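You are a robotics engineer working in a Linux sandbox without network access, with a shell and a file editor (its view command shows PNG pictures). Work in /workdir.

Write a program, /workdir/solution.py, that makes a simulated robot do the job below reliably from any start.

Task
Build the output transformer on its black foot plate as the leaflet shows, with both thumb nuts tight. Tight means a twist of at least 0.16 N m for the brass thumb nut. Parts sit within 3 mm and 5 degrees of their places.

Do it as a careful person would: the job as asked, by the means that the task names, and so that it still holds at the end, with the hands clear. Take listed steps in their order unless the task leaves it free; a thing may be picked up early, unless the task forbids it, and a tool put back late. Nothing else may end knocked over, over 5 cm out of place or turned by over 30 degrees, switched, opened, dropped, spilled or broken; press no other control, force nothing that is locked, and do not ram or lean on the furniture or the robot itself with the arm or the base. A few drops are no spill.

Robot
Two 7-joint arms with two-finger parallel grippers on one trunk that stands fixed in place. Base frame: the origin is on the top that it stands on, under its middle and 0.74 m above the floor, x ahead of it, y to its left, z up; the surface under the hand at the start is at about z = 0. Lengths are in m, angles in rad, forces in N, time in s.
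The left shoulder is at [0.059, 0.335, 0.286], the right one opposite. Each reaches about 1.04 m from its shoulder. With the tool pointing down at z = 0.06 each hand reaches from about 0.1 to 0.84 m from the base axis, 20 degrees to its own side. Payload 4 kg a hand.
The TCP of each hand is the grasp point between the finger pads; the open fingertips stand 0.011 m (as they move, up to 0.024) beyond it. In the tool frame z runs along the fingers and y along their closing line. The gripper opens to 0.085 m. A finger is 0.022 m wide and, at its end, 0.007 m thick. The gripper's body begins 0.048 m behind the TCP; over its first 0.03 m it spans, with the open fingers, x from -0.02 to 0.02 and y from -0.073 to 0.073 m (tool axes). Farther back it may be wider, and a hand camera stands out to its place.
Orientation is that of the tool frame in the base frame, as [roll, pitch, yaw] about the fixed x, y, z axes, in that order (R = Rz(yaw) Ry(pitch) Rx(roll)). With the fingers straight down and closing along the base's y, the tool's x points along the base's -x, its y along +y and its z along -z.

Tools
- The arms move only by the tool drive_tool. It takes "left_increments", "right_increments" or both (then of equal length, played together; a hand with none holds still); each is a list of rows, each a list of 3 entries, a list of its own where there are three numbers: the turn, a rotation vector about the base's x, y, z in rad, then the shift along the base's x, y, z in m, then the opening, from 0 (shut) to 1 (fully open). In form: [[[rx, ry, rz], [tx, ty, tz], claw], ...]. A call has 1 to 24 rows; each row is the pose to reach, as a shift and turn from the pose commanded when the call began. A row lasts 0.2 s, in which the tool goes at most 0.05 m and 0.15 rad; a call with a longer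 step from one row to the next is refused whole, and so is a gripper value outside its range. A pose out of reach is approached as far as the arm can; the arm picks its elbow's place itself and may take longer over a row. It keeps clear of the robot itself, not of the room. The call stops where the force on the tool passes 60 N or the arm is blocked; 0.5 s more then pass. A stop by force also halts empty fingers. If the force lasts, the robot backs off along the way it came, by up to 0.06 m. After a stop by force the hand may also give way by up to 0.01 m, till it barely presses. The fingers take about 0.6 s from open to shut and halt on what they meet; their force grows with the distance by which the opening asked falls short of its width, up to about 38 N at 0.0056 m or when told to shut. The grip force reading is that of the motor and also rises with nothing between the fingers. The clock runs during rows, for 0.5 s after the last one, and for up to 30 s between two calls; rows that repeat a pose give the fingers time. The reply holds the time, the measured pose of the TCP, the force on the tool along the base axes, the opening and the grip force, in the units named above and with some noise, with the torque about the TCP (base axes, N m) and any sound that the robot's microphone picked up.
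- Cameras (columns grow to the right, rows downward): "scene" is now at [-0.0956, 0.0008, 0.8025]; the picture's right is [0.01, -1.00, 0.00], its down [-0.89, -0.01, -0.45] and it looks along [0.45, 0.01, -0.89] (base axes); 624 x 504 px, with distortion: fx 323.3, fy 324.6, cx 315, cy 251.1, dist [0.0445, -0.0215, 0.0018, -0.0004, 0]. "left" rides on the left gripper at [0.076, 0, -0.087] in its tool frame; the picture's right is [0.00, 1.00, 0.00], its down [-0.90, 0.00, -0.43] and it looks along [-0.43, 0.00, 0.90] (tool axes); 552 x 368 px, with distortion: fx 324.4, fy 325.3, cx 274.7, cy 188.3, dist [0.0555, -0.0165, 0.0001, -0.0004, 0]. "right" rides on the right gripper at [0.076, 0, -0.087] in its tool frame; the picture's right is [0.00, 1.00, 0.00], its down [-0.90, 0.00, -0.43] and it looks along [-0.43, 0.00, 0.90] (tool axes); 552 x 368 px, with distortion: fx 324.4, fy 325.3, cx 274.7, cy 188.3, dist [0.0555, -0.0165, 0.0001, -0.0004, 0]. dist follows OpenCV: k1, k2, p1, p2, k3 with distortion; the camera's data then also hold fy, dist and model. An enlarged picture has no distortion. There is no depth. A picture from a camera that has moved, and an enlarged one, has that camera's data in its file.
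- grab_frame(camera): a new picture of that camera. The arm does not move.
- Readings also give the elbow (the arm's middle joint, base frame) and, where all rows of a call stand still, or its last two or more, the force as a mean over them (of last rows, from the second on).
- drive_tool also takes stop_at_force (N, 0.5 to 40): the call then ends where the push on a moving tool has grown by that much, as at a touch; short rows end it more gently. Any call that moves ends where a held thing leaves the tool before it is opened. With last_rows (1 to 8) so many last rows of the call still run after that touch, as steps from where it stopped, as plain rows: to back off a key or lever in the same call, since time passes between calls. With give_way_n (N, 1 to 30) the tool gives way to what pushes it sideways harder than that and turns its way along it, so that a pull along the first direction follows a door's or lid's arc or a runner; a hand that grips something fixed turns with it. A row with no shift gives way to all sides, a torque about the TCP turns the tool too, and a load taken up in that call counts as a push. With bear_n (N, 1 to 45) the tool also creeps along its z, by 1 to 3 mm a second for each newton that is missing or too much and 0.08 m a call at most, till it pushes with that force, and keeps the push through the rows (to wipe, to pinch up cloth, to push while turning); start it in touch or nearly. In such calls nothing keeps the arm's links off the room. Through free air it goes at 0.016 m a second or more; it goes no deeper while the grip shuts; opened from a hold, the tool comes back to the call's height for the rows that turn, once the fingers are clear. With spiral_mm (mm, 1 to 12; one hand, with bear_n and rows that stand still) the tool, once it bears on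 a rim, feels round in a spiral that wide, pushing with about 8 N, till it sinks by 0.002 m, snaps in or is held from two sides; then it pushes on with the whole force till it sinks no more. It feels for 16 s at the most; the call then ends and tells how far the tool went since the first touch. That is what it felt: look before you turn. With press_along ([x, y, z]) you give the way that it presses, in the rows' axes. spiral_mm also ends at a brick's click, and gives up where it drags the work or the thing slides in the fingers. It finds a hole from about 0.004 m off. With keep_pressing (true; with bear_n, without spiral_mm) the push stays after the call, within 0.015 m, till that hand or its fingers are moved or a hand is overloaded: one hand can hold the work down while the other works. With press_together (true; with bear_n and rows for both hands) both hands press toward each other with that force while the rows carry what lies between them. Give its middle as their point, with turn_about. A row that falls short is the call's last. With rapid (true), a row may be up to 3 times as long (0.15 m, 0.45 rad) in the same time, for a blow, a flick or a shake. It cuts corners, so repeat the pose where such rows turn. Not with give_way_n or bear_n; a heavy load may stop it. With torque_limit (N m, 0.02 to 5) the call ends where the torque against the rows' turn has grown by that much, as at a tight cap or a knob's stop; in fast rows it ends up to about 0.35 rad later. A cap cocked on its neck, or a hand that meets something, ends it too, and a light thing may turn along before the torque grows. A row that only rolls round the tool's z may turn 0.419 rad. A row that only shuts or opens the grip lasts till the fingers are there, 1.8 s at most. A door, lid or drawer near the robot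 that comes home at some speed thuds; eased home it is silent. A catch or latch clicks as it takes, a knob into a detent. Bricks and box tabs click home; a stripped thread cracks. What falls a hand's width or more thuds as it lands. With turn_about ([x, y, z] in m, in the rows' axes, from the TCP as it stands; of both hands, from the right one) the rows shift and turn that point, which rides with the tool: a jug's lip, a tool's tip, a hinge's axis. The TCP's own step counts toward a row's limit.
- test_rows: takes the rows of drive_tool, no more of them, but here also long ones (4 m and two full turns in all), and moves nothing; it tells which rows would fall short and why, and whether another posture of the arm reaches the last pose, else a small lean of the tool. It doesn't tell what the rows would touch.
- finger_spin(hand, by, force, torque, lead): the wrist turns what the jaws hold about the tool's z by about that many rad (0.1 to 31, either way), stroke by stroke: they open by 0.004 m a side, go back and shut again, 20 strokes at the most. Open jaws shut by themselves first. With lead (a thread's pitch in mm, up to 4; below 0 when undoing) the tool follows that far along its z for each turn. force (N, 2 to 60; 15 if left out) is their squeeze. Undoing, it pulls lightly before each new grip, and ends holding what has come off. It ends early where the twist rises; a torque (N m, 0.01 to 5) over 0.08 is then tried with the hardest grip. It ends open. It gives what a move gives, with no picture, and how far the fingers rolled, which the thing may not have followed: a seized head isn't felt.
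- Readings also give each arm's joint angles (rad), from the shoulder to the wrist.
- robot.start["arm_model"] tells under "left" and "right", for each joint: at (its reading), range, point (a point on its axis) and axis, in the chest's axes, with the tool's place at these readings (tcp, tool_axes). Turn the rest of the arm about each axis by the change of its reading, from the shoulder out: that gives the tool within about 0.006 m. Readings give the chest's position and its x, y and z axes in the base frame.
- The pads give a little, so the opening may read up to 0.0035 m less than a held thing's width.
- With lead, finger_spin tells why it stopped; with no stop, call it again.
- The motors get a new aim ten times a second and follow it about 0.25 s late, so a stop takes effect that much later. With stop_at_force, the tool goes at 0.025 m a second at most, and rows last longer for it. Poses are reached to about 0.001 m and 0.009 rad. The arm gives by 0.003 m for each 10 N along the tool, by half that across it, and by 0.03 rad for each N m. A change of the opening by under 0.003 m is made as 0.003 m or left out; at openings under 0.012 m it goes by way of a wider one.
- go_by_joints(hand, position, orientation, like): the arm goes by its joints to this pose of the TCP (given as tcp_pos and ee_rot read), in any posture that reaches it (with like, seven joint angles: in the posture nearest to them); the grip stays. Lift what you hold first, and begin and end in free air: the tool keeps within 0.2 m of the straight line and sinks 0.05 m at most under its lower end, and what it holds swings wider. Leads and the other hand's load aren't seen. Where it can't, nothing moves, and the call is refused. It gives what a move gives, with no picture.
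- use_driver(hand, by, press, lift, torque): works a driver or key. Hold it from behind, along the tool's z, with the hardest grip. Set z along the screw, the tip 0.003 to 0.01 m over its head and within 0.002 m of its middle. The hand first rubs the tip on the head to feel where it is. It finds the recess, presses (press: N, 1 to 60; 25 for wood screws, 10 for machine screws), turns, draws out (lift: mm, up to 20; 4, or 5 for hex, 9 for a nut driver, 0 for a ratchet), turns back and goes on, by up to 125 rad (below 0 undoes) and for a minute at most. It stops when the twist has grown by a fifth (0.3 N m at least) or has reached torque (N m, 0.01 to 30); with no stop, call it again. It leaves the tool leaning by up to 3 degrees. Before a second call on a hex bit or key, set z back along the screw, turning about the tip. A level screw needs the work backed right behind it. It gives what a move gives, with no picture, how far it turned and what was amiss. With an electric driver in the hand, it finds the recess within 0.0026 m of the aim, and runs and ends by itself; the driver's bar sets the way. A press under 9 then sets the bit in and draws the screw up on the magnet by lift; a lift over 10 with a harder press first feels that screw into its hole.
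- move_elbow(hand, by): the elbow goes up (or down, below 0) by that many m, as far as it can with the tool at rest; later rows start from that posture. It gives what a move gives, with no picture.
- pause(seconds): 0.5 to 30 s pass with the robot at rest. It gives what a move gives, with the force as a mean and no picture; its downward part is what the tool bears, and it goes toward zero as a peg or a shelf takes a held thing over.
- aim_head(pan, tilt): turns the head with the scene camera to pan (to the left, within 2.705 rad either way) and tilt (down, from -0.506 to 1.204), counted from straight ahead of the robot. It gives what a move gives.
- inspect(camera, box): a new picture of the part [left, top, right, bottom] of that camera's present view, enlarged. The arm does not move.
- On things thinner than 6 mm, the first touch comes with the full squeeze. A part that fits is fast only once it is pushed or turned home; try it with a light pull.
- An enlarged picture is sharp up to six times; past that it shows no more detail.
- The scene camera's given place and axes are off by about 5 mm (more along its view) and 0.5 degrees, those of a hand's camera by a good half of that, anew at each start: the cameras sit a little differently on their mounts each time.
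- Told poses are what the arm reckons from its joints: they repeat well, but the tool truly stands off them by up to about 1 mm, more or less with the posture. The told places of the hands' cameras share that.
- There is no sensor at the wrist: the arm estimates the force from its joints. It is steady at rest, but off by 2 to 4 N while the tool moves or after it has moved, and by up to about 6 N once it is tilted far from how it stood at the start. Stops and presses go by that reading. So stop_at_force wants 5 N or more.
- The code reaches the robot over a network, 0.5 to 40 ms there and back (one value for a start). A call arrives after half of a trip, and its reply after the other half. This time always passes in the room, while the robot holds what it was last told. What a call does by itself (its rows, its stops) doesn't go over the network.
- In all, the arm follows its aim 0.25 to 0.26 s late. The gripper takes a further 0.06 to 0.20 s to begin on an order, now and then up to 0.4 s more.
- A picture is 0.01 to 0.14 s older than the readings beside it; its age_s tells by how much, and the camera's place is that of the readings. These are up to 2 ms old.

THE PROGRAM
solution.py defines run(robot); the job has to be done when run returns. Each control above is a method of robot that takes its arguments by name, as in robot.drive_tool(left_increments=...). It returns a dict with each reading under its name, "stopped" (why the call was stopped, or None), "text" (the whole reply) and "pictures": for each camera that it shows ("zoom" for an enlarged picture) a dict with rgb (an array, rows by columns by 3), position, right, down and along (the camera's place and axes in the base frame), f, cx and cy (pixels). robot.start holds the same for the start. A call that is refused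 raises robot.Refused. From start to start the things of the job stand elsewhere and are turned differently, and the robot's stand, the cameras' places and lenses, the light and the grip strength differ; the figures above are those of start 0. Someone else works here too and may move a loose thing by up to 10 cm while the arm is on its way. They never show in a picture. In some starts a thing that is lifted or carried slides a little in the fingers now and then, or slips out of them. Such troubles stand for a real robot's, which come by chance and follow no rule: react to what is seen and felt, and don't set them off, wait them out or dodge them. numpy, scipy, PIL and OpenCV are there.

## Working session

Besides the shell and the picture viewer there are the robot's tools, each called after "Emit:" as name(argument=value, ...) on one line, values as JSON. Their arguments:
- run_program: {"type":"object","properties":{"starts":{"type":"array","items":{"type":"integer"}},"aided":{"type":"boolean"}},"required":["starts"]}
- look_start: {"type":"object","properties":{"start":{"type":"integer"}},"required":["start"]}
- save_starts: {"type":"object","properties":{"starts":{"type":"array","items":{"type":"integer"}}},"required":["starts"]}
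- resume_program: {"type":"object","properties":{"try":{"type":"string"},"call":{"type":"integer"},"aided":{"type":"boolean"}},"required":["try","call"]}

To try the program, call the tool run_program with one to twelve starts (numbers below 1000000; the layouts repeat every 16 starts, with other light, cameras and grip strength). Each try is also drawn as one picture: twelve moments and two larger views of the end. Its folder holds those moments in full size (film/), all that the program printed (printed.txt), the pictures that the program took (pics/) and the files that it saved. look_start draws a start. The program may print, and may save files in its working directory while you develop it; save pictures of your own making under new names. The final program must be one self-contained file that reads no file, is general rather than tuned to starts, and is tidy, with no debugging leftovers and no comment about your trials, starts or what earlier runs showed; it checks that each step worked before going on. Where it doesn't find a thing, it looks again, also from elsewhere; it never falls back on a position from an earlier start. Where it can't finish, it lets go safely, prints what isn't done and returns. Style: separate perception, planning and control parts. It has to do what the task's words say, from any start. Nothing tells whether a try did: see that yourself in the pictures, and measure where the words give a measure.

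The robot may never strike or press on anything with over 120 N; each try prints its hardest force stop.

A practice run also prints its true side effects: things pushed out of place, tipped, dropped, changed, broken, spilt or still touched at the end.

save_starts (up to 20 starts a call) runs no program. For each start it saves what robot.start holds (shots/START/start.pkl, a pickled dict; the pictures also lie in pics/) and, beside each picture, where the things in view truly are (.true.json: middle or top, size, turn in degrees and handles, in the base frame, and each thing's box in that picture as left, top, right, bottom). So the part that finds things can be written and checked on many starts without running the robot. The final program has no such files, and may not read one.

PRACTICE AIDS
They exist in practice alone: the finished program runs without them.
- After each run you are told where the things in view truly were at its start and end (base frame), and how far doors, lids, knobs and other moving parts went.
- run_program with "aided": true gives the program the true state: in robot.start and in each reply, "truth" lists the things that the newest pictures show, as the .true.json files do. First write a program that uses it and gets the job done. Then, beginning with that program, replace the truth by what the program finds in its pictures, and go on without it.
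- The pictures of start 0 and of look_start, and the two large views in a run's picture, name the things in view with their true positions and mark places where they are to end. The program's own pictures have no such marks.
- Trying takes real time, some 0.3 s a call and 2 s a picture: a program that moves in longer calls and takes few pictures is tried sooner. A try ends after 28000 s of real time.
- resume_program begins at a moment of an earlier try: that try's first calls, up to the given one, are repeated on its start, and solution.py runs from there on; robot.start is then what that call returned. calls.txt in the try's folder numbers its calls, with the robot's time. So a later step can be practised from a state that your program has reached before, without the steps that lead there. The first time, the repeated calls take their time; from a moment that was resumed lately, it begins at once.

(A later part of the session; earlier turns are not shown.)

```bash
cd /workdir && cat src/40_kinematics.py src/45_planner.py
```

```text
# ======================================================================================
# Planning
# ======================================================================================

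class Chain:
    """One arm's kinematics. Postures keep the elbow straight up, away from walls and leaflets."""

    def __init__(self, model, chest):
        self.home = np.array(model["at"])
        self.low, self.high = np.array(model["range"]).T
        self.points = apply(chest, model["point"])
        self.axes = unit(np.array(model["axis"]) @ chest[:3, :3].T)
        self.tool = chest @ pose(model["tcp"], Rotation.from_matrix(np.array(model["tool_axes"]).T).as_matrix())
        self.shoulder = self.points[1]
        self.upper_arm = norm(self.points[3] - self.points[1])
        self.forearm = norm(self.points[5] - self.points[3])
        self.hand = norm(self.tool[:3, 3] - self.points[5])

    def forward(self, q):
        """The tool's pose, and a point and the axis of each joint."""
        turns = Rotation.from_rotvec(self.axes * (q - self.home)[:, None]).as_matrix()
        R, p = np.eye(3), np.zeros(3)
        points, axes = np.empty((7, 3)), np.empty((7, 3))
        for i in range(7):
            points[i], axes[i] = R @ self.points[i] + p, R @ self.axes[i]
            R = R @ turns[i]
            p = points[i] - R @ self.points[i]
        return pose(p, R) @ self.tool, points, axes

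    def solve(self, tool, seed=None):
        """Joint angles for a pose of the tool, or None where it is out of reach."""
        q = self.first_guess(tool) if seed is None else np.array(seed)
        if q is None:
            return None
        free = [0, 1, 3, 4, 5, 6]
        for _ in range(25):
            reached, points, axes = self.forward(q)
            error = difference(tool, reached) * [1, 1, 1, 0.3, 0.3, 0.3]
            if norm(error) < 2e-4:
                if seed is None:
                    q = (q + math.pi) % (2 * math.pi) - math.pi
                return q if self.slack(q) > 0 else None
            J = np.hstack([np.cross(axes, reached[:3, 3] - points), 0.3 * axes])[free].T
            step = np.linalg.solve(J.T @ J + 1e-5 * np.eye(6), J.T @ error)
            q[free] += step * min(1.0, 0.5 / np.abs(step).max())
        return None

    def first_guess(self, tool):
        wrist = tool[:3, 3] - self.hand * tool[:3, 2] - self.shoulder
        a, b, c = self.upper_arm, self.forearm, norm(wrist)
        if not 0.2 < c < a + b:
            return None
        bend = math.acos((c * c - a * a - b * b) / (2 * a * b))
        lean = angle_between(wrist, EZ) - math.acos((a * a + c * c - b * b) / (2 * a * c))
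        q = np.array([math.atan2(wrist[1], wrist[0]) * self.axes[0, 2], lean, 0, bend, 0, math.pi - lean - bend, 0])
        reached, _, axes = self.forward(q)
        x = swing(tool[:3, 2], reached[:3, 2]) @ tool[:3, 0]
        q[6] = math.atan2(np.cross(reached[:3, 0], x) @ axes[6], reached[:3, 0] @ x)
        return q

    def slack(self, q):
        """How far the posture is from the nearest joint limit or from a stretched elbow."""
        margins = np.minimum(q - self.low, self.high - q) - [0.05, 0.05, 0.05, 0.03, 0.05, 0.05, 0.1]
        return float(min(margins.min(), q[3] - 0.3))


TRAVEL_HEIGHT = 0.142  # of the lowest point of hand and load: over the studs and their nuts
SWEEP_HEIGHT = 0.1     # the least that is left of it where a route sags: over any loose part
READY = 0.06           # how far behind a grip the hand stops to look
FINGER_ROOM, PALM_ROOM, LINK_RADIUS = 1.0 * MM, 5 * MM, 0.055
RELEASE = 6 * MM       # how much wider than a part the jaws open to let go of it
STEEPEST = 1.1
MIDFIELD = (0.3, 0.0)  # where both arms reach best
WRIST_ROLL = 0.45      # the most that a straight move may roll the forearm; past that the arm swings its elbow out
DETOUR = [0, -0.2, 0, 0, 0, 0, 0], [0.25, 0.25, 0, 0.3, 0.3, 0.3, 0.5]  # mean and spread of a detour's joint angles


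def tool_down(yaw, lean=0.0):
    return rot(EZ * yaw) @ np.diag([-1.0, 1.0, -1.0]) @ rot(EY * lean)


def backed_off(tool, distance):
    return shifted(tool, -distance * tool[:3, 2])


def lowest_point(tool, opening, load):
    shapes = [(fingers(opening), tool), (PALM, tool)] + ([(load.shape, tool @ load.T)] if load else [])
    return min((shape.skin @ T[2, :3]).min() + T[2, 3] for shape, T in shapes)


def aloft(tool, opening, load=None):
    """The tool's pose raised, if need be, to the height at which it travels."""
    return shifted(tool, EZ * max(0.0, TRAVEL_HEIGHT - lowest_point(tool, opening, load)))


def sweep_length(start, end):
    """About the longest way that a point of the arm goes between two postures."""
    return float(np.abs(end - start) @ [0.6, 0.6, 0.4, 0.5, 0.3, 0.3, 0.1])


class Grip:
    """A way to take a part: the arm, its tool's pose, the part's width there and how far the jaws open."""

    def __init__(self, arm, tool, width, opening, cost):
        self.arm, self.tool, self.width, self.opening, self.cost = arm, tool, width, opening, cost


class Placing:
    """A way to put a held part down: its pose there, and how far above that the fingers must let go."""

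    def __init__(self, T, drop, cost):
        self.T, self.drop, self.cost = T, drop, cost


class Drag:
    """A way to draw a part along under the shut fingers: the arm, its tool's pose on the part, the part's pose after."""

    def __init__(self, arm, tool, goal):
        self.arm, self.tool, self.goal = arm, tool, goal


@contextlib.contextmanager
def supposing(part, T):
    was, part.T = part.T, T
    try:
        yield
    finally:
        part.T = was


class Planner:
    """Chooses grips, places and routes that are within reach and clear of everything known."""

    def __init__(self, world, arms):
        self.world, self.arms, self.random = world, arms, np.random.default_rng(0)

    def hand_clear(self, tool, opening, besides=None, load=None, extra=0.0):
        shapes = [(fingers(opening), tool, FINGER_ROOM), (PALM, tool, PALM_ROOM)]
        if load:
            shapes.append((load.shape, tool @ load.T, FINGER_ROOM))
        return not any(collide(shape, T, thing.shape, thing.T,
                               room + thing.margin + (0 if thing in self.world.surfaces else extra))
                       for thing in self.world.things(besides) for shape, T, room in shapes)

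    def links_clear(self, arm, joints):
        _, points, _ = arm.chain.forward(joints)
        shares = np.linspace(0, 1, 9)[:, None]
        links = np.vstack([points[1] + shares[3:] * (points[3] - points[1]), points[3] + shares * (points[5] - points[3])])
        other = self.arms[1 - self.arms.index(arm)]
        if np.linalg.norm(links[:, None] - other.parked_points, axis=2).min() < LINK_RADIUS + 0.1:
            return False
        return not any(thing.shape.touches(apply(inverse(thing.T), links), LINK_RADIUS + thing.margin)
                       for thing in self.world.furniture)

    def posture(self, arm, *tools):
        """Joint angles for the first pose, if the arm can pass through all of them; else None."""
        first = joints = arm.chain.solve(tools[0])
        for tool in tools[1:]:
            joints = None if joints is None else arm.chain.solve(tool, joints)
        if joints is None or abs(joints[4] - first[4]) > WRIST_ROLL:
            return None
        return first if self.links_clear(arm, first) and self.links_clear(arm, joints) else None

    def effort(self, arm, start, joints):
        """A cost for a long way and for a posture near the arm's limits."""
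        return 0.08 * np.abs(joints - start).max() + 2 * max(0.0, 0.25 - arm.chain.slack(joints))

    def line_clear(self, start, end, opening, besides=None, load=None):
        count = math.ceil(norm(end[:3, 3] - start[:3, 3]) / 0.015)
        return all(self.hand_clear(shifted(start, (end[:3, 3] - start[:3, 3]) * (i + 1) / count), opening, besides, load)
                   for i in range(count))

    def choose_grip(self, part, seat):
        """A grip for building a part in, else for turning it nearer to upright, else for moving it; or None."""
        for shunned in (part.failed_grips, [])[:1 + bool(part.failed_grips)]:
            grip = (self.useful_grip(part, seat, shunned)
                    or self.plan(part, self.resting_places(part, as_it_is=True), STEEPEST, shunned))
            if grip:
                return grip
        return None

    def useful_grip(self, part, seat, shunned=()):
        return (self.plan(part, [seat], part.kind.lean, shunned)
                or self.plan(part, self.resting_places(part), STEEPEST, shunned))

    def way_station(self, arm, seat):
        """A way to lay the held part down, if possible such that it can be taken on from there; or None."""
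        part, found = Part(arm.load.kind, arm.tool @ arm.load.T), []
        for as_it_is, most_drop in ((False, 9), (True, 30)):
            goals = self.resting_places(part, as_it_is)
            for placing in itertools.islice(self.placings(arm, arm.joints, part, arm.load.T, arm.load_width, goals,
                                                          STEEPEST + 0.2, most_drop), 12):
                if self.route(arm, aloft(placing.T @ inverse(arm.load.T), arm.opening, arm.load)):
                    if self.useful_grip(Part(part.kind, placing.T), seat):
                        return placing
                    found.append(placing)
        return next(iter(found), None)

    def plan(self, part, goals, lean, shunned):
        """The best grip from which the part can be put at one of the goals, or None."""
        best = None
        for cost, R, width in sorted(self.orientations(part, goals, lean), key=lambda item: item[0]):
            if best and cost + 0.15 >= best.cost:
                break
            for arm in self.arms:
                if any(g.arm is arm and norm(rotvec(g.tool[:3, :3].T @ R)) < 0.2 for g in shunned):
                    continue
                for grip, joints in itertools.islice(self.grips(arm, part, R, width), 3):
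                    grip.cost += cost
                    if best and grip.cost >= best.cost:
                        break
                    placing = next(self.placings(arm, joints, part, inverse(grip.tool) @ part.T, width, goals, lean, 6), None)
                    if placing:
                        grip.cost += placing.cost
                        best = grip if best is None or grip.cost < best.cost else best
                        break
        return best

    @staticmethod
    def orientations(part, goals, lean):
        """The tool's orientations with the pads flat on the part, each with a cost for leaning and the width."""
        kind, R = part.kind, part.T[:3, :3]
        downs = np.unique(np.reshape([-(goal @ S)[2, :3] for goal in goals for S in kind.symmetries], (-1, 3)).round(3), axis=0)
        if kind.turned:
            across = np.cross(EZ, R[:, 2]) if abs(R[2, 2]) < 0.995 else np.cross(EX, R[:, 2])
            closings = [(rot(R[:, 2] * a) @ unit(across), kind.size[1]) for a in np.radians(np.arange(0, 360, 15))]
        else:
            closings = [(s * R @ axis, kind.size @ axis) for axis in kind.closings for s in SIDES]
        for y, width in closings:
            square = R[:, 2] if abs(R[:, 2] @ y) < 0.5 else R[:, 1]
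            for angle in np.radians(np.arange(0, 360, 7.5)):
                z = rot(y * angle) @ square
                taking, giving = angle_between(z, -EZ), math.acos(min((downs @ (R.T @ z)).max(initial=-1), 1))
                if taking < STEEPEST and giving < lean:
                    yield 1.5 * taking ** 2 + 1.5 * giving ** 2 + 2 * giving, np.column_stack([np.cross(y, z), y, z]), width

    def grips(self, arm, part, R, width):
        """Grips in that orientation that are clear and within reach, the deepest and most central first."""
        kind = part.kind
        middle = pose(part.T[:3, 3] - R[:, 2] * (fingertip(width) - kind.depths[0]), R)
        ready = backed_off(middle, READY)
        joints = self.posture(arm, aloft(ready, FULL_OPENING), ready, middle)
        if joints is None or not self.hand_clear(ready, width, part):
            return
        hidden = hidden_from(apply(ready, arm.mount[:3, 3]), apply(part.T, part.shape.inside[:20]), self.world.blockers(part))
        options = [(2 * hidden.mean() + 0.2 * k + abs(x) * 50 + c, depth, x, min(width + gap, FULL_OPENING), extra)
                   for k, depth in enumerate(kind.depths) for x in np.array([0] if kind is NUT else [0, -4, 4, -8, 8]) * MM
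                   for gap, extra, c in ((12 * MM, 5 * MM, 0), (10 * MM, 0, 0.4), (5 * MM, 0, 1.0))]
        for cost, depth, x, opening, extra in sorted(options):
            tool = shifted(middle, R[:, 2] * (depth - kind.depths[0]) + R[:, 0] * x)
            if not (self.hand_clear(tool, width, part) and self.hand_clear(tool, opening, part, extra=extra)):
                continue
            ready = backed_off(tool, READY)
            if (self.line_clear(tool, ready, opening, part) and self.line_clear(ready, aloft(ready, opening), opening, part)
                    and self.line_clear(tool, aloft(tool, width), width, part)):
                yield Grip(arm, tool, width, opening, cost + self.effort(arm, arm.joints, joints)), joints

    def placings(self, arm, joints, part, hold, width, goals, lean, most_drop=9):
        """The ways to put a part, held like that, at one of the goals; the best first."""
        options = []
        for T in (goal @ S for goal in goals for S in part.kind.symmetries):
            tool = T @ inverse(hold)
            guess = arm.chain.first_guess(tool) if tilt_of(tool) < lean else None
            if guess is not None:
                options.append((self.effort(arm, joints, guess) + 3 * tilt_of(tool) ** 2, T, tool))
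        for cost, T, tool in sorted(options, key=lambda item: item[0])[:32]:
            high = aloft(tool, width, Thing(part.shape, hold))
            reached = self.posture(arm, high, tool)
            if reached is None or arm.chain.slack(reached) < 0.08:
                continue
            for drop in np.arange(most_drop + 1) * MM:
                low = shifted(tool, EZ * drop)
                if self.hand_clear(low, width, part) and self.hand_clear(low, width + RELEASE, part):
                    if self.line_clear(low, high, width + RELEASE, part):
                        yield Placing(T, drop, cost + 30 * drop)
                    break

    def resting_places(self, part, as_it_is=False):
        """Poses on free, level spots in front of the arms, in which the part lies nearer to upright or as it is."""
        kind, world = part.kind, self.world
        wanted = max(0, kind.turns_left(part.T) - 1)
        rests = [part.T[:3, :3]] if as_it_is else [rest for rest, turns in kind.rests if turns == wanted]
        radius = max(np.linalg.norm(kind.shape.skin @ rest[:2].T, axis=1).max() for rest in rests)
        spots = grid(np.arange(0.12, 0.53, 0.01), np.arange(-0.3, 0.41, 0.01), [0.0])
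        beyond = world.beyond_board(spots)
        spots[:, 2] = (beyond < 0) * BOARD_TOP * MM
        room = np.min([thing.shape.distance(apply(inverse(thing.T), spots + EZ * z)) - thing.margin
                       for thing in world.things(part) if thing not in world.surfaces for z in (0.01, 0.06)], axis=0) - radius
        appeal = np.minimum(room, 0.06) - 0.1 * np.linalg.norm(spots[:, :2] - MIDFIELD, axis=1)
        usable = (room > 0.012) & (np.abs(beyond) > radius + 4 * MM)
        chosen = []
        for spot in spots[usable][np.argsort(-appeal[usable])]:
            if len(chosen) < 4 and all(norm(spot - other) > 0.08 for other in chosen):
                chosen.append(spot)
        spins = [0.0] if kind.turned and not as_it_is else np.arange(0, 2 * math.pi, math.pi / 4)
        return [lying(kind, rot(EZ * spin) @ rest, spot, spot[2]) for spot in chosen for rest in rests for spin in spins]

    def choose_drag(self, part, seat):
        """A way to draw a part that can't be gripped to where it can; or None."""
        touches = sorted(self.touches(part), key=lambda item: item[0])
        for goal in itertools.islice(self.drag_goals(part), 20):
            shift = goal[:3, 3] - part.T[:3, 3]
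            drags = (Drag(arm, tool, goal) for _, arm, tool in touches
                     if self.posture(arm, tool, shifted(tool, shift), aloft(shifted(tool, shift), 0)) is not None
                     and self.line_clear(tool, shifted(tool, shift), 0, part))
            drag = next(drags, None)
            with supposing(part, goal):
                if drag and self.choose_grip(part, seat):
                    return drag
        return None

    def touches(self, part):
        """Clear poses of the shut fingers on top of a part, each with its cost and its arm."""
        column = part.T[:3, 3] + np.arange(0, part.shape.reach, 0.5 * MM)[:, None] * EZ
        inside = np.min([solid.distance(apply(inverse(part.T), column)) for solid in part.shape.solids], axis=0) < 0
        top = column[np.flatnonzero(inside).max(initial=0)]
        leans = [np.zeros(3)] + [rot(EZ * a) @ EX * lean for lean in (0.3, 0.6) for a in np.arange(8) * math.pi / 4]
        for arm, lean, yaw in itertools.product(self.arms, leans, np.arange(8) * math.pi / 4):
            tool = backed_off(pose(top, rot(lean) @ tool_down(yaw)), fingertip(0))
            tool = shifted(tool, EZ * (top[2] - lowest_point(tool, 0, None)))
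            joints = self.posture(arm, aloft(tool, 0), tool)
            if joints is not None and self.hand_clear(tool, 0, part) and self.line_clear(tool, aloft(tool, 0), 0, part):
                yield self.effort(arm, arm.joints, joints) + 2 * norm(lean), arm, tool

    def drag_goals(self, part):
        """Level poses to which a part can slide without meeting anything or climbing the board; the best first."""
        world, R, goals = self.world, part.kind.squared(part.T[:3, :3]), []
        others = [thing for thing in world.things(part) if thing not in world.surfaces]
        from_board = world.beyond_board(apply(part.T, part.shape.skin)).min() < -1.5 * MM
        for bearing in heading(world.board.T) + np.arange(16) * math.pi / 8:
            for distance in np.arange(0.01, 0.2, 0.01):
                point = part.T[:3, 3] + rot(EZ * bearing) @ EX * distance
                T = lying(part.kind, R, point, world.ground(point))
                skin = apply(T, part.shape.skin)
                room = min(thing.shape.distance(apply(inverse(thing.T), skin)).min() - thing.margin for thing in others)
                beyond = world.beyond_board(skin)
                if room < min(0.0, distance / 4 - 8 * MM) or (beyond.min() < -1.5 * MM and not from_board):
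                    break
                if distance > 0.025 and (beyond.min() > -1.5 * MM or beyond.max() < -3 * MM):
                    goals.append((min(room, 0.03) - 0.2 * norm(point[:2] - MIDFIELD) - 0.1 * distance, T))
        chosen = []
        for _, T in sorted(goals, key=lambda item: -item[0]):
            if all(norm(T[:3, 3] - other[:3, 3]) > 0.025 for other in chosen):
                chosen.append(T)
        return iter(chosen)

    def route(self, arm, tool):
        """Postures that take the arm to a pose without touching anything, the last being the goal; or None."""
        start, goal = arm.joints, arm.chain.solve(tool)
        if goal is None:
            return None
        for rise, pull in ((0, 0), (0.04, 0), (0.1, 0.04), (0.2, 0.08)):
            for vias in ([(start + goal) / 2], [start, goal]) if rise else ([],):
                path = [start] + [self.raised(arm, q, rise, pull) for q in vias] + [goal]
                if all(q is not None for q in path) and all(self.sweep_clear(arm, a, b) for a, b in zip(path, path[1:])):
                    return path[1:]
        return self.detour(arm, start, goal)

    def detour(self, arm, start, goal):
        """A route through random postures, grown from both ends until these meet; or None."""
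        trees = [[start]], [[goal]]
        for _ in range(150):
            via = start + self.random.uniform(-0.1, 1.1) * (goal - start) + self.random.normal(*DETOUR)
            if arm.chain.slack(via) > 0 and self.pose_clear(arm, via, 0.012):
                paths = [min(tree, key=lambda path: sweep_length(path[-1], via)) + [via] for tree in trees]
                joined = [self.sweep_clear(arm, *path[-2:]) for path in paths]
                if all(joined):
                    return self.shortened(arm, paths[0] + paths[1][-2::-1])
                for tree, path in itertools.compress(zip(trees, paths), joined):
                    tree.append(path)
        return None

    def shortened(self, arm, path):
        """The postures of a clear path after the first, less those that can be skipped."""
        skip = next((k for k in range(len(path) - 1, 1, -1) if self.sweep_clear(arm, path[0], path[k])), 1)
        return path[1:] if len(path) < 3 else [path[skip]] + self.shortened(arm, path[skip:])

    @staticmethod
    def raised(arm, joints, rise, pull):
        tool = arm.chain.forward(joints)[0]
        inward = (arm.chain.shoulder - tool[:3, 3]) * [1, 1, 0]
        return arm.chain.solve(shifted(tool, EZ * rise + unit(inward) * np.clip(norm(inward) - 0.3, 0, pull)), joints)

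    def pose_clear(self, arm, joints, extra):
        tool = arm.chain.forward(joints)[0]
        return (lowest_point(tool, arm.opening, arm.load) > SWEEP_HEIGHT and self.links_clear(arm, joints)
                and self.hand_clear(tool, arm.opening, load=arm.load, extra=extra))

    def sweep_clear(self, arm, start, end):
        length = sweep_length(start, end)
        shares = np.linspace(0, 1, math.ceil(length / 0.02) + 1)[1:-1]
        return all(self.pose_clear(arm, start + s * (end - start), min(0.012, 0.15 * length * min(s, 1 - s) - 0.004))
                   for s in self.random.permutation(shares))

    def vantage(self, arm, point, distance, yaws, leans):
        """The handiest clear pose from which the arm's camera sees a point from that far; or None."""
        options = []
        for yaw, lean in itertools.product(yaws, leans):
            R = tool_down(yaw, lean)
            sight = arm.mount[:3, 3] + distance * unit([-0.35, 0, 1])
            tool = aloft(pose(point - R @ sight, R), arm.opening)
            joints = self.posture(arm, tool)
            if joints is not None:
                slant = angle_between(apply(tool, arm.mount[:3, 3]) - point, EZ)
                options.append((self.effort(arm, arm.joints, joints) + 0.5 * slant ** 2, tool))
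        return next((tool for _, tool in sorted(options, key=lambda item: item[0])
                     if self.hand_clear(tool, arm.opening, extra=0.015)), None)

    def aside(self, arm, tool, bearing):
        """A clear pose a little to the side of this one, for a view from another angle."""
        way = rot(EZ * bearing) @ unit(tool[:3, 1] * [1, 1, 0])
        return self.towards(arm, tool, way * 0.045, (1, -1, 0.45, -0.45))

    def towards(self, arm, tool, shift, shares=(1, 0.75, 0.5, 0.25)):
        """The pose shifted by the first of the shares of a shift that leaves the hand clear and within reach."""
        poses = (shifted(tool, shift * share) for share in shares)
        return next((T for T in poses if self.posture(arm, T) is not None
                     and self.hand_clear(T, FULL_OPENING, load=arm.load, extra=0.01)), tool)
```

```bash
cd /workdir && cat src/50_arm.py src/55_pilot.py
```

```text
# ======================================================================================
# Control: the robot's arms and cameras
# ======================================================================================

ROW_TIME, MOST_ROWS = 0.2, 24
LONGEST_SWING = np.array([1.1, 1.5, 1.5, 1.5, 1.5, 1.5, 2.6])


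class Setback(Exception):
    """Something went wrong that another attempt may put right."""


class Link:
    """The robot and its latest readings."""

    def __init__(self, robot):
        self.robot, self.readings = robot, robot.start

    def call(self, name, **arguments):
        try:
            reply = getattr(self.robot, name)(**arguments)
        except self.robot.Refused as refusal:
            raise Setback(f"{name} was refused: {refusal}") from refusal
        if "left_tcp_pos" in reply:
            self.readings = reply
        return reply

    def enlarge(self, camera, wide, points, margin):
        """A picture of that part of a camera's wide view which holds the points."""
        pixels = wide.project(points)
        middle = (pixels.min(axis=0) + pixels.max(axis=0)) / 2
        extent = np.ptp(pixels, axis=0) + 2 * margin * wide.scale(points.mean(axis=0))
        half = np.clip((extent / wide.size).max(), 1 / 6, 1) * wide.size / 2
        middle = np.clip(middle, half, wide.size - half)
        box = np.round(np.r_[middle - half, middle + half]).astype(int).tolist()
        return self.call("inspect", camera=camera, box=box)["pictures"]["zoom"]


class Arm:
    """One arm with its hand and camera."""

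    def __init__(self, link, side):
        self.link, self.side = link, side
        start = link.robot.start
        self.chain = Chain(start["arm_model"][side], pose(start["chest position"], np.array(start["chest axes"]).T))
        self.correction, self.offset = np.eye(4), np.zeros(3)  # of its camera on the mount, and of its told positions
        self.wide = View(start["pictures"][side])
        self.mount = inverse(self.tool) @ self.wide.camera
        self.claw, self.load, self.load_width, self.parked = 1.0, None, 0.0, False
        self.parking = np.array([0.1 * self.chain.axes[0, 2], -0.2, 0, 1.45, 0, 1.2, 0])
        tool, points, _ = self.chain.forward(self.parking)
        self.parked_points = np.vstack([np.linspace(a, b, 6) for a, b in
                                        itertools.pairwise([points[1], points[3], points[5], tool[:3, 3]])])

    def reading(self, name):
        return self.link.readings[f"{self.side}_{name}"]

    @property
    def tool(self):
        return pose(self.reading("tcp_pos") + self.offset, Rotation.from_euler("xyz", self.reading("ee_rot")).as_matrix())

    @property
    def joints(self):
        return np.array(self.reading("joint angles"))

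    @property
    def opening(self):
        return self.reading("grip_width")

    @property
    def lost_load(self):
        return self.load is not None and self.opening < self.load_width - 5 * MM

    def drive(self, steps, **options):
        """Play steps (shift and turn from where the call begins); returns why it stopped, if it did."""
        rows = [[step[3:].tolist(), step[:3].tolist(), self.claw] for step in steps]
        self.parked = False
        return self.link.call("drive_tool", **{f"{self.side}_increments": rows}, **options)["stopped"]

    def glide(self, target, speed=0.16, **options):
        """Go in a straight line, easing in and out; returns why it stopped short, if it did."""
        step = difference(target, self.tool)
        count = max(1, math.ceil(max(norm(step[:3]) / speed, norm(step[3:]) / 0.4) / ROW_TIME))
        paces = np.ones(count) if options or count < 3 else np.r_[0.5, np.ones(count - 1), 0.5]
        shares, count = np.r_[0, np.cumsum(paces)] / paces.sum(), len(paces)
        for first in range(0, count, MOST_ROWS):
            stopped = self.drive([step * (s - shares[first]) for s in shares[first + 1:first + 1 + MOST_ROWS]], **options)
            if stopped:
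                return stopped
        return None

    def move(self, target, speed=0.16):
        """Glide through free air."""
        stopped = self.glide(target, speed)
        if stopped or norm(difference(target, self.tool)[:3]) > 4 * MM:
            raise Setback(f"the {self.side} arm stopped short: {stopped}")

    def swing_to(self, joints, tool=None, halvings=2):
        """Go by the joints, in stages where the way is long or is refused in one go."""
        T = self.chain.forward(joints)[0] if tool is None else shifted(tool, -self.offset)
        self.parked = False
        if (np.abs(joints - self.joints) < LONGEST_SWING).all():
            try:
                stopped = self.link.call("go_by_joints", hand=self.side, position=T[:3, 3].tolist(), like=joints.tolist(),
                                         orientation=Rotation.from_matrix(T[:3, :3]).as_euler("xyz").tolist())["stopped"]
            except Setback:
                if not halvings:
                    raise
                halvings -= 1
            else:
                if stopped:
                    raise Setback(f"the {self.side} arm stopped short: {stopped}")
                return
        self.swing_to((self.joints + joints) / 2, None, halvings)
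        self.swing_to(joints, tool, halvings)

    def set_jaws(self, opening):
        self.claw = min(1.0, opening / FULL_OPENING)
        self.drive([np.zeros(6)])

    def look(self, points, margin, blockers):
        """An enlarged view of the points, with the fingers among what may hide them."""
        tool = self.tool
        self.wide.camera = tool @ self.mount @ self.correction
        picture = self.link.enlarge(self.side, self.wide, np.atleast_2d(points), margin)
        view = View(picture, self.correction, [*blockers, (fingers(self.opening), tool)])
        view.camera = shifted(view.camera, self.offset)
        return view


# ======================================================================================
# Control: getting about and looking around
# ======================================================================================

class Pilot:
    """Takes the hands about the bench, one at a time, without touching anything."""

    def __init__(self, robot):
        self.link = Link(robot)
        self.arms = [Arm(self.link, side) for side in ("left", "right")]
        self.world = World([arm.chain.shoulder for arm in self.arms])
        self.planner = Planner(self.world, self.arms)

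    def unfold(self):
        for arm in self.arms:
            arm.move(shifted(arm.tool, [-0.04, 0, max(0.0, 0.38 - arm.tool[2, 3])]))
        self.park_both()

    def rise(self, arm):
        high = aloft(arm.tool, arm.opening, arm.load)
        if high[2, 3] > arm.tool[2, 3] + 2 * MM:
            arm.move(high)

    def park(self, arm):
        if not arm.parked:
            self.rise(arm)
            joints = np.r_[arm.parking[:6], np.clip(arm.joints[6], -2.8, 2.8)]
            if arm.tool[2, 3] < 0.3:
                raised = self.planner.raised(arm, arm.joints, 0.32 - arm.tool[2, 3], 0.1)
                if raised is not None and not self.planner.sweep_clear(arm, arm.joints, joints):
                    arm.swing_to(raised)
            arm.swing_to(joints)
            arm.parked = True

    def park_both(self):
        for arm in self.arms:
            self.park(arm)

    def travel(self, arm, tool):
        """Take the tool to a pose at travelling height, with the other arm out of the way."""
        self.park(self.arms[1 - self.arms.index(arm)])
        self.rise(arm)
        path = self.planner.route(arm, tool)
        if path is None and not arm.parked:
            self.park(arm)
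            path = self.planner.route(arm, tool)
        if path is None:
            raise Setback("there is no clear way")
        for joints in path[:-1]:
            arm.swing_to(joints)
        arm.swing_to(path[-1], tool)

    def approach(self, arm, tool):
        """Take the tool to a pose: straight if that is near, else by way of the travelling height."""
        step = difference(tool, arm.tool)
        if (norm(step[:3]) > 0.16 or norm(step[3:]) > 0.12 or abs(arm.joints[2]) > 0.3
                or not self.planner.line_clear(pose(arm.tool[:3, 3], tool[:3, :3]), tool, arm.opening, load=arm.load)):
            self.travel(arm, aloft(tool, arm.opening, arm.load))
        if norm(difference(tool, arm.tool)[:3]) > 2.5 * MM:
            arm.move(tool)

    def go_to_see(self, point, distance):
        """Bring a hand's camera over a point, with the jaws open; returns that arm, or None if neither can."""
        for arm in sorted(self.arms, key=lambda arm: norm(arm.chain.shoulder - point)):
            tool = self.planner.vantage(arm, point, distance, np.arange(0, 6.2, math.pi / 6), (-0.5, -0.25, 0, 0.25, 0.5))
            if tool is not None and self.planner.route(arm, tool) is not None:
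                self.travel(arm, tool)
                arm.set_jaws(FULL_OPENING)
                return arm
        return None

    def look(self, arm, points, margin, besides=None):
        """A hand camera's view of the points, in which everything known but one thing counts as in the way."""
        load = [(arm.load.shape, arm.tool @ arm.load.T)] if arm.load else []
        return arm.look(points, margin, self.world.blockers(besides) + load)

    def look_from_both_sides(self, arm, tool, groups, margin, besides):
        """Views of groups of points on the foot plate, from either side of a tool's line of approach."""
        views = []
        for k, points in enumerate(groups):
            points = apply(self.world.foot.T, points)
            for side in SIDES[::1 - 2 * k]:
                sight = tool[:3, :3] @ unit([-0.22, 0.24 * side, 1])
                eye, middle = apply(tool, arm.mount[:3, 3]), points.mean(axis=0)
                self.approach(arm, self.planner.towards(arm, tool, middle + sight * (eye[2] - middle[2]) / sight[2] - eye))
                views.append(self.look(arm, points, margin, besides))
        return views


QUICK_SEARCH, LAST_SEARCH = ((0, SURE), (1, 0.82)), ((2, LIKELY),)  # thoroughness and least merit


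class Scout:
    """Finds the bench and the parts on it, with the head's camera and with those of the hands."""

    def __init__(self, pilot):
        self.pilot, self.link, self.world = pilot, pilot.link, pilot.world
        self.correction, self.decoys = np.eye(4), []

    def head_view(self):
        return View(self.link.call("grab_frame", camera="scene")["pictures"]["scene"], self.correction)

    def find_bench(self):
        """Find the kit board, the leaflets and the foot plate, and learn how each camera truly sits."""
        world = self.world
        for pan, tilt in ((0.1, 1.1), (0.5, 1.05), (-0.3, 1.05), (0.1, 0.9), (0.3, 1.2)):
            self.link.call("aim_head", pan=pan, tilt=tilt)
            board = find_board(self.head_view())
            if board is None:
                continue
            self.link.call("aim_head", pan=0.5 * math.atan2(board[1, 3], 0.4), tilt=min(tilt + 0.05, 1.2))
            wide = self.furnish(board)
            close = self.link.enlarge("scene", wide, apply(board @ FOOT_POCKET, FOOT.corners), 0.03)
            foot = find_foot(View(close, self.correction), board @ FOOT_POCKET, 0.025)
            if foot is not None and world.leaflets:
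                break
        else:
            raise Setback("the kit board with its foot plate and leaflet isn't seen")
        world.foot = Thing(FOOT, on_table(foot.T))
        world.built.append(world.foot)
        left, right = (self.calibrate_hand(arm) for arm in self.pilot.arms)
        world.foot.T = nudged(left, difference(right, left) / 2)
        for arm, T in zip(self.pilot.arms, (left, right)):
            arm.offset = difference(world.foot.T, T)[:3]
        self.pilot.park_both()
        self.furnish(world.foot.T @ inverse(FOOT_POCKET))

    def align_head(self, views, board, finest):
        """Set the head's camera right by views of the board, given its place."""
        shift = board @ inverse(refine(BOARD, board, views, BENCH, 5 * finest, finest).T)
        for view in views:
            view.camera = shift @ view.camera
        self.correction = inverse(views[0].told) @ views[0].camera

    def furnish(self, board):
        """Note the board's place and that of the furniture round it; returns the head's view."""
        wide = self.head_view()
        self.align_head([wide], board, 3 * MM)
        self.world.furnish(board, find_leaflets(wide, board) or [leaflet.T for leaflet in self.world.leaflets])
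        return wide

    def calibrate_hand(self, arm):
        """Learn how a hand's camera truly sits; returns the foot plate's pose as that arm reckons it."""
        foot, sightings = self.world.foot, []
        middle = apply(foot.T, EZ * 0.05)
        outward = math.atan2(*(middle - arm.chain.shoulder)[1::-1])
        for yaw, lean, distance in ((1.1, 0, 0.3), (2.0, 0.25, 0.26), (3.1, -0.2, 0.28), (4.2, 0.1, 0.25), (5.1, -0.1, 0.3),
                                    (3.7, 0, 0.32), (2.6, 0, 0.24), (1.5, -0.15, 0.28)):
            tool = self.pilot.planner.vantage(arm, middle, distance, outward + yaw + np.array([0, -0.3, 0.3]), [lean])
            if tool is not None and len(sightings) < 5:
                self.pilot.travel(arm, tool)
                view = self.pilot.look(arm, apply(foot.T, FOOT.corners), 0.008, foot)
                fit = find_foot(view, foot.T, 0.02)
                if fit is not None:
                    sightings.append((view, fit))
        if len(sightings) < 3:
            raise Setback(f"the {arm.side} camera doesn't make out the foot plate")
        arm.correction, T = calibrate(sightings)
        for view, _ in sightings:
            view.camera = view.told @ arm.correction
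        arm.correction, foot.T = calibrate([(view, refine(FOOT, T, [view], BENCH, 1.5 * MM, 0.5 * MM))
                                            for view, _ in sightings])
        return foot.T

    def from_head(self, tiles):
        """Enlarged views of tiles of the bench, each with its windows, taken with both arms drawn back."""
        self.pilot.park_both()
        wide = self.head_view()
        views = [View(self.link.enlarge("scene", wide, tile.corners, 0.05), self.correction) for tile in tiles]
        self.align_head(views, self.world.board.T, 1.2 * MM)
        return [(view, tile.split(3, 2)) for view, tile in zip(views, tiles)]

    def from_hand(self, tile):
        """The same of one tile, from whichever hand can get over it."""
        arm = self.pilot.go_to_see(tile.middle, 0.38)
        return [(self.pilot.look(arm, quarter.corners, 0.05), quarter.split(2, 2)) for quarter in tile.split(2, 2)] if arm else []

    def sight(self, arm, part, earlier, may_be_hidden=False):
        """Look at a loose part and correct its pose; returns the views that agree on where it is now, if any."""
        view = self.pilot.look(arm, apply(part.T, part.shape.corners), 0.012 if earlier else 0.02, part)
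        if may_be_hidden and share_shown(part.shape, part.T, view) < 0.4:
            return [*earlier, view]
        fit = follow(part.kind, part.T, [view], self.world)
        if fit is None or (fit.merit < LIKELY and not (earlier and norm(fit.T[:3, 3] - part.T[:3, 3]) < 4 * MM)):
            return []
        both = follow(part.kind, fit.T, [view, *earlier], self.world, 0.004, 0) if earlier else None
        if both is not None and both.quality > fit.quality - 0.15:
            part.T = both.T
            return [view, *earlier]
        part.T = fit.T
        return [view]

    def pin_down(self, part):
        """Measure a loose part's pose from two sides; if it isn't there, it is forgotten. Returns whether it is."""
        arm, views, part.doubtful = self.pilot.go_to_see(part.T[:3, 3], 0.24), [], False
        if arm is None:
            return True
        for tool in [self.pilot.planner.aside(arm, arm.tool, 2.5 * k) for k in range(5)]:
            self.pilot.approach(arm, tool)
            views = self.sight(arm, part, views) or views
            if len(views) > 1:
                return True
        self.forget(part)
        return False

    def forget(self, part):
        self.world.loose.remove(part)
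        self.world.last_seen[part.kind] = part.T[:3, 3]
        self.decoys.append(part)

    def pick(self, sights, stages, decoys):
        """Pick parts out of views in stages of thoroughness, and take a close look at the doubtful ones."""
        for thoroughness, least in stages:
            pick_out(sights, self.world, thoroughness, least, decoys)
            for part in [part for part in self.world.loose if part.doubtful]:
                self.pin_down(part)

    def search(self, wanted, likeliest):
        """Search ever more widely and thoroughly, from some likeliest points outward, for as long as wanted() holds."""
        world = self.world
        middle = world.board.T @ pose([0, -0.075, 0])
        tiles = Patch(middle, (0.45, 0.345)).split(3, 3)
        sights = self.from_head(tiles)
        forget_moved([view for view, _ in sights], world)
        self.pick(sights, QUICK_SEARCH, self.decoys)
        for tile in sorted(tiles, key=lambda tile: min(norm(tile.middle - point) for point in likeliest)):
            if wanted():
                close = self.from_hand(tile)
                self.pick(close, QUICK_SEARCH, [])
                sights += close
        if wanted():
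            self.pick(sights, LAST_SEARCH, self.decoys)

    def find_all(self):
        """Look for every part; what the head doesn't see is likeliest to lie behind an arm."""
        self.search(self.world.missing, [base.T[:3, 3] * [3, 1.4, 0] for base in self.world.bases])

    def find(self, kind, point):
        """The loose part of a kind that lies nearest to a point."""
        def parts():
            return [part for part in self.world.loose if part.kind is kind]

        if not parts():
            self.search(lambda: not parts(), [self.world.last_seen.get(kind, point)])
        if not parts():
            raise Setback(f"no {kind.name} is seen")
        return min(parts(), key=lambda part: len(part.failed_grips) + norm(part.T[:3, 3] - point))
```

```bash
cd /workdir && cat dev/hook.py && cat dev/rp.py && cat dev/fits.py && cat dev/ed.py
```

```text
# ---- development hooks (not part of the final program)
import pickle, time, traceback, os
np.set_printoptions(precision=2, suppress=True, linewidth=200)
DEV = dict(n=0, fits=[], t0=time.time(), link=None, truth={})
def _draw(view, shape, T, text):
    w = 480; s = w / view.rgb.shape[1]
    im = cv2.resize(np.clip(view.rgb, 0, 255).astype(np.uint8), None, fx=s, fy=s, interpolation=cv2.INTER_AREA)
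    if T is not None:
        for u in outline(view, shape, T)[1]:
            cv2.circle(im, tuple(np.round(((u + .5) * s - .5) * 16).astype(int).tolist()), 10, (255, 0, 255), -1, cv2.LINE_AA, 4)
    cv2.putText(im, text, (2, 12), 0, .42, (0, 0, 0), 3); cv2.putText(im, text, (2, 12), 0, .42, (255, 255, 255), 1)
    os.makedirs('fits', exist_ok=True); cv2.imwrite('fits/%03d.jpg' % DEV['n'], im[..., ::-1]); DEV['n'] += 1
import builtins
def say(*a):
    with open('log.txt', 'a') as f: builtins.print('%6.1f' % DEV['link'].readings['t'], *a, file=f)
def print(*a, **k):
    say(*a)
    if not str(a[0]).startswith(' '): builtins.print(*[str(x)[:110] for x in a])
_depth = [0]
def _wrap_fit(name, get):
    f = globals()[name]
    def g(*a, **k):
        _depth[0] += 1; t = time.time()
        try: r = f(*a, **k)
        finally: _depth[0] -= 1
        if not _depth[0]:
            shape, T0, views = get(a)
            n0 = DEV['n']; os.makedirs('args', exist_ok=True)
            with open('args/%03d.pkl' % n0, 'wb') as fh: _P(fh).dump((name, a, k, r))
            for v in views[:4]: _draw(v, shape, T0 if r is None else r.T, '%d %s q%.2f' % (DEV['n'], name, -1 if r is None else r.quality))
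            if r is None: say('  ', name, '#%d' % n0, None)
            else: say('  ', name, '#%d' % n0, 'q%.2f' % r.quality + ('' if r.merit is None else ' m%.2f' % r.merit), 'at', r.T[:3, 3] * 1e3, 'moved', difference(r.T, T0) * 1e3, '%.1fs' % (time.time() - t))
        return r
    globals()[name] = g
_wrap_fit('refine', lambda a: (a[0], a[1], a[2]))
_wrap_fit('locate', lambda a: (a[0], a[1][len(a[1]) // 2], a[2]))
_wrap_fit('follow', lambda a: (a[0].shape, a[1], a[2][:1]))
_wrap_fit('find_known', lambda a: (a[0], a[1], a[2]))
_wrap_fit('find_near_seat', lambda a: (a[0].shape, a[1], a[2]))
_pick = pick_out
def pick_out(sights, world, *a):
    _depth[0] += 1; t = time.time(); before = list(world.loose)
    try: _pick(sights, world, *a)
    finally: _depth[0] -= 1
    say('   pick_out', a[:2], len(sights), '%.1fs' % (time.time() - t), [(p.kind.name, (p.T[:3, 3] * 1e3).round().tolist(), round(math.degrees(math.acos(min(1, p.T[2, 2]))))) for p in world.loose if p not in before], 'missing', [k.name for k in world.missing()])
_forget = forget_moved
def forget_moved(views, world):
    _depth[0] += 1; before = list(world.loose)
    try: _forget(views, world)
    finally: _depth[0] -= 1
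    say('   forgot', [(p.kind.name, (p.T[:3, 3] * 1e3).round().tolist()) for p in before if p not in world.loose])
_wrap_fit('find_in_hand', lambda a: (a[0].shape, a[1], a[2]))
_call = Link.call
def _logged(self, name, **k):
    DEV['link'] = self; DEV['calls'] = DEV.get('calls', 0) + 1
    q0 = self.readings.get(str(k.get('hand')) + '_joint angles')
    try: r = _call(self, name, **k)
    except Setback:
        say('   REFUSED', name, q0, {a: np.array(b) for a, b in k.items()}); DEV['calls'] -= 1; raise
    if name == 'finger_spin': say('   SPIN', k['hand'], np.array(q0), '->', np.array(r[k['hand'] + '_joint angles']), 'elbow', r[k['hand'] + '_elbow'], 'strokes', r['strokes'])
    for t in r.get('truth', []): DEV['truth'][(t['name'], tuple(t['centre']))] = t
    if name in ('drive_tool', 'go_by_joints', 'finger_spin'):
        h = k.get('hand') or ('left' if 'left_increments' in k else 'right')
        opts = {a: b for a, b in k.items() if a in ('stop_at_force', 'bear_n', 'spiral_mm')}
        if r['stopped'] or opts or VERBOSE or (name == 'drive_tool' and abs(r[h + '_joint angles'][2]) > .25):
            say('     [%d]' % DEV['calls'], name, h[0], opts or '', np.array(r[h + '_tcp_pos']) * 1e3, 'F', r[h + '_ft_force'], 'w', r[h + '_grip_width'], np.array(r[h + '_joint angles']) if VERBOSE or abs(r[h + '_joint angles'][2]) > .25 else 'q3 %.2f' % r[h + '_joint angles'][2], r['stopped'] or '')
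    return r
Link.call = _logged
_plan = Planner.plan
def _plan_logged(self, part, goals, lean, shunned):
    t = time.time(); g = _plan(self, part, goals, lean, shunned)
    say('   plan', part.kind.name, len(goals), None if g is None else (g.arm.side, 'cost %.2f' % g.cost, 'tilt %.0f' % math.degrees(tilt_of(g.tool)), 'yaw %.0f' % math.degrees(heading(g.tool)), 'open %.0f' % (g.opening * 1e3), (inverse(g.tool) @ part.T)[:3, 3] * 1e3), '%.1fs' % (time.time() - t))
    return g
Planner.plan = _plan_logged
_init = Setback.__init__
def _setback(self, *a):
    _init(self, *a); say('!! SETBACK', *a)
Setback.__init__ = _setback
VERBOSE = False
_CONST = {n: v for n, v in list(globals().items()) if isinstance(v, (Kind, Shape))}
View.__getstate__ = lambda self: {**self.__dict__, 'cache': {}}
View.__copy__ = lambda self: (lambda v: (v.__dict__.update(self.__dict__), v)[1])(View.__new__(View))
class _P(pickle.Pickler):
    def persistent_id(self, o):
        if isinstance(o, Step): return ('step', STEPS.index(o))
        if isinstance(o, (Kind, Shape)):
            for n, v in _CONST.items():
                if v is o: return ('c', n)
                if isinstance(v, Kind) and v.shape is o: return ('s', n)
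        if o is DEV['link'].robot: return ('robot', '')
        if isinstance(o, np.ndarray) and o.dtype == np.float32 and o.ndim == 3 and o.shape[2] == 3 and o.shape[0] > 300: return ('png', cv2.imencode('.png', np.clip(o + .5, 0, 255).astype(np.uint8))[1].tobytes())
        if isinstance(o, np.ndarray) and o.dtype == np.float32 and o.ndim == 2 and o.shape[0] > 300: return ('png', cv2.imencode('.png', o.astype(np.uint8))[1].tobytes())
        if isinstance(o, type) and globals().get(o.__name__) is o and o.__module__ == Kind.__module__: return ('t', o.__name__)
class _U(pickle.Unpickler):
    def persistent_load(self, k):
        if k[0] == 'png': return cv2.imdecode(np.frombuffer(k[1], np.uint8), -1).astype(np.float32)
        return STEPS[k[1]] if k[0] == 'step' else DEV['robot'] if k[0] == 'robot' else globals()[k[1]].shape if k[0] == 's' else globals()[k[1]]
def save_state(b, tag):
    with open('state_%s_%d.pkl' % (tag, DEV['calls']), 'wb') as f: _P(f).dump(b)
def load_state(robot, path):
    DEV['robot'] = robot; b = _U(open(path, 'rb')).load(); b.world.__dict__.setdefault('last_seen', {}); DEV['link'] = b.pilot.link; b.pilot.link.readings = robot.start; DEV['calls'] = int(path[:-4].split('_')[-1])
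    return b

def _staged(name):
    f = getattr(Builder, name)
    def g(self, *a):
        tag = STEPS.index(a[0]) if a else 14
        say('STEP', tag, a[0].kind.name if a else name, DEV['calls']); save_state(self, tag)
        return f(self, *a)
    setattr(Builder, name, g)
_staged('advance'); _staged('fasten')
_run = run
RESUME = None
def run(robot):
    try:
        if RESUME and robot.start['t'] > 0:
            DEV['robot'] = robot
            b = load_state(robot, min(RESUME, key=lambda p: abs(_U(open(p, 'rb')).load().pilot.link.readings['t'] - robot.start['t'])))
            try: b.build()
            except Setback as e: print('gave up', e)
            b.stand_down()
        else: _run(robot)
    except Exception:
        say(traceback.format_exc()); print(traceback.format_exc().splitlines()[-1])
    print('sim %.0f s, real %.0f s' % (DEV['link'].readings['t'], time.time() - DEV['t0']))
# helpers to load states / recorded fit arguments of a run offline
exec(open('/workdir/dev/common.py').read())
import pickle,os
_CONST = {n: v for n, v in list(globals().items()) if isinstance(v, (Kind, Shape))}
class _U(pickle.Unpickler):
    run=None
    def persistent_load(self, k):
        if k[0]=='png': return cv2.imdecode(np.frombuffer(k[1],np.uint8),-1).astype(np.float32)
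        if k[0]=='cache': return {}
        if k[0]=='ones': return np.ones(k[1],np.float32)
        return STEPS[k[1]] if k[0] == 'step' else None if k[0] == 'robot' else globals()[k[1]].shape if k[0] == 's' else globals()[k[1]]
def state(run,name):
    f=glob.glob(f'/workdir/runs/{run}*/{name}*.pkl')[0]; u=_U(open(f,'rb')); u.run=run; return u.load()
def args(run,n): return state(run,'args/%03d'%n)
def cpic(run,call):
    d=glob.glob(f'/workdir/runs/{run}*')[0]
    calls=[int(l.split()[0]) for l in open(d+'/calls.txt') if l[0].isdigit() and ('inspect' in l or 'grab' in l)]
    ns=sorted(int(os.path.basename(f).split('_')[0]) for f in glob.glob(d+'/pics/*.png')); ns=[n for n in ns if n]
    return pic(run,ns[calls.index(call)])
def names(w):
    n={id(w.table):'table',id(w.board):'board',id(w.mast):'mast',id(w.clutter):'clutter',id(w.foot):'foot'}
    return lambda t: n.get(id(t)) or (t.kind.name if hasattr(t,'kind') else 'base' if t in w.bases else 'leaflet' if t in w.leaflets else 'stand' if t in w.stands else 'wall')
def hits(pl,tool,opening,part):
    nm=names(pl.world)
    return sorted({nm(t)+':'+l for t in pl.world.things(part) for l,s,r in (('f',fingers(opening),FINGER_ROOM),('p',PALM,PALM_ROOM)) if collide(s,tool,t.shape,t.T,r+t.margin)})
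def why(b,part,goals,lean):
    pl=b.planner; kind=part.kind; c=collections.Counter()
    for cost,R,width in sorted(pl.orientations(part,goals,lean),key=lambda i:i[0]):
        out=[]
        for arm in pl.arms:
            mid=pose(part.T[:3,3]-R[:,2]*(fingertip(width)-kind.depths[0]),R); ready=backed_off(mid,READY)
            if pl.posture(arm,aloft(ready,FULL_OPENING),ready,mid) is None: out.append('reach' if arm.chain.solve(mid) is None else 'links'); continue
            g=list(itertools.islice(pl.grips(arm,part,R,width),1))
            if g: out.append('GRIP place=%s'%(any(pl.placings(arm,g[0][1],part,inverse(g[0][0].tool)@part.T,width,goals,lean,6))))
            else: out.append(hits(pl,shifted(mid,R[:,2]*(kind.depths[-1]-kind.depths[0])),width+5*MM,part)+['rdy']+hits(pl,ready,width,part))
        print('%.2f w%.0f z'%(cost,width*1e3),R[:,2],'x',R[:,0],out)
# fits.py RUN cols n1 n2 a-b ... -> /tmp/a.png
import sys,cv2,numpy as np,glob
run=sorted(glob.glob('/workdir/runs/'+sys.argv[1]+'*'))[0]; cols=int(sys.argv[2]); ns=[]
for a in sys.argv[3:]:
    ns+=list(range(int(a.split('-')[0]),int(a.split('-')[-1])+1))
ims=[cv2.imread(run+'/fits/%03d.jpg'%n) for n in ns]; ims=[cv2.resize(i,(480,320)) for i in ims if i is not None]
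while len(ims)%cols: ims.append(ims[0]*0)
im=np.vstack([np.hstack(ims[i:i+cols]) for i in range(0,len(ims),cols)])
if im.shape[1]>1600: im=cv2.resize(im,None,fx=1600/im.shape[1],fy=1600/im.shape[1],interpolation=cv2.INTER_AREA)
cv2.imwrite('/tmp/a.png',im)
def sub(p,a,b,n=1):
    p='/workdir/src/'+p if '/' not in p else p
    s=open(p).read(); assert s.count(a)>=1,(p,a); open(p,'w').write(s.replace(a,b) if n==0 else s.replace(a,b,n))
def cut(p,a,b,new):
    "replace from the start of a up to (not including) b"
    p='/workdir/src/'+p if '/' not in p else p
    s=open(p).read(); i=s.index(a); j=s.index(b,i) if b else len(s); open(p,'w').write(s[:i]+new+s[j:])
```

```bash
cd /workdir && grep -n -E "#1(7[5-9]|8[0-9]|9[0-5]) " runs/031_start3/log.txt | head -40; python dev/fits.py 031_start3 3 179 180 181 182 185 188
```

```text
254: 578.7    follow #175 q0.96 m1.07 at [170.06 265.87   8.  ] moved [ 0.05 -0.09  0.    1.06  0.18 -0.  ] 0.8s
256: 587.0    find_in_hand #176 q0.73 at [-0.64  0.36 20.03] moved [ -0.15   0.36   0.36 -15.71   5.32   2.15] 0.2s
257: 589.9    find_known #177 q0.88 at [301.18 193.98   1.17] moved [ 0.43 -0.17  1.32 -0.26 -2.3  -1.79] 0.6s
258: 589.9    find_in_hand #179 q0.68 at [-1.11  0.11 20.29] moved [-0.47 -0.26  0.26 -4.27  1.05  0.59] 0.4s
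259: 592.6    find_in_hand #180 q0.78 at [-5.45 -0.15 25.8 ] moved [ -4.34  -0.26   5.51  21.07 -74.16  -2.1 ] 0.2s
261: 593.5    find_in_hand #181 q0.78 at [-5.97 -0.01 26.17] moved [-0.52  0.14  0.37  5.81 -0.57 -0.36] 0.2s
263: 594.5    find_in_hand #182 q0.80 at [-5.84 -0.06 25.95] moved [-0.13  0.03 -0.04  1.52 -5.18 -0.08] 0.2s
270: 602.1    find_known #183 q0.97 at [301.29 193.91   0.79] moved [ 0.54 -0.24  0.95 -1.13  0.19 11.37] 0.6s
271: 602.1    find_in_hand #185 q0.74 at [-1.13 -0.28 20.17] moved [ 4.62 -0.21 -5.8  23.73 74.36 -3.26] 0.2s
272: 605.5    find_in_hand #186 q0.74 at [-0.47 -0.27 20.21] moved [ 0.66  0.01  0.04 -2.88  2.8   0.36] 0.2s
274: 606.5    find_in_hand #187 q0.77 at [-0.58 -0.06 19.4 ] moved [ -0.11   0.21  -0.81 -41.4    0.73   5.74] 0.2s
276: 607.5    find_in_hand #188 q0.67 at [-0.69  0.03 19.9 ] moved [-0.11  0.09  0.5   3.05 -1.62 -0.44] 0.3s
280: 621.7    find_known #189 q0.94 at [300.43 252.79  96.89] moved [-0.2   0.71 -0.79  1.85  0.25  0.  ] 0.4s
284: 634.6    follow #191 q0.94 m1.05 at [167.15 -30.21   8.  ] moved [-0.15 -0.07  0.    1.21  4.98 -0.01] 0.5s
286: 637.9    follow #192 q0.98 m1.08 at [167.18 -30.03   8.  ] moved [ 0.03  0.18  0.   -0.68 -0.21  0.  ] 0.5s
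287: 637.9    follow #193 q0.96 m1.07 at [167.15 -30.13   8.  ] moved [-0.03 -0.09 -0.   -0.53  1.13 -0.  ] 0.7s
289: 646.1    find_in_hand #194 q0.84 at [-0.88  0.5  19.37] moved [ -0.31   0.5    0.9  -28.25  -3.14  -0.03] 0.1s
290: 649.5    find_known #195 q0.79 at [301.12 194.12   0.18] moved [ 0.37 -0.04  0.34 -1.15 -1.66 -1.52] 0.8s
```

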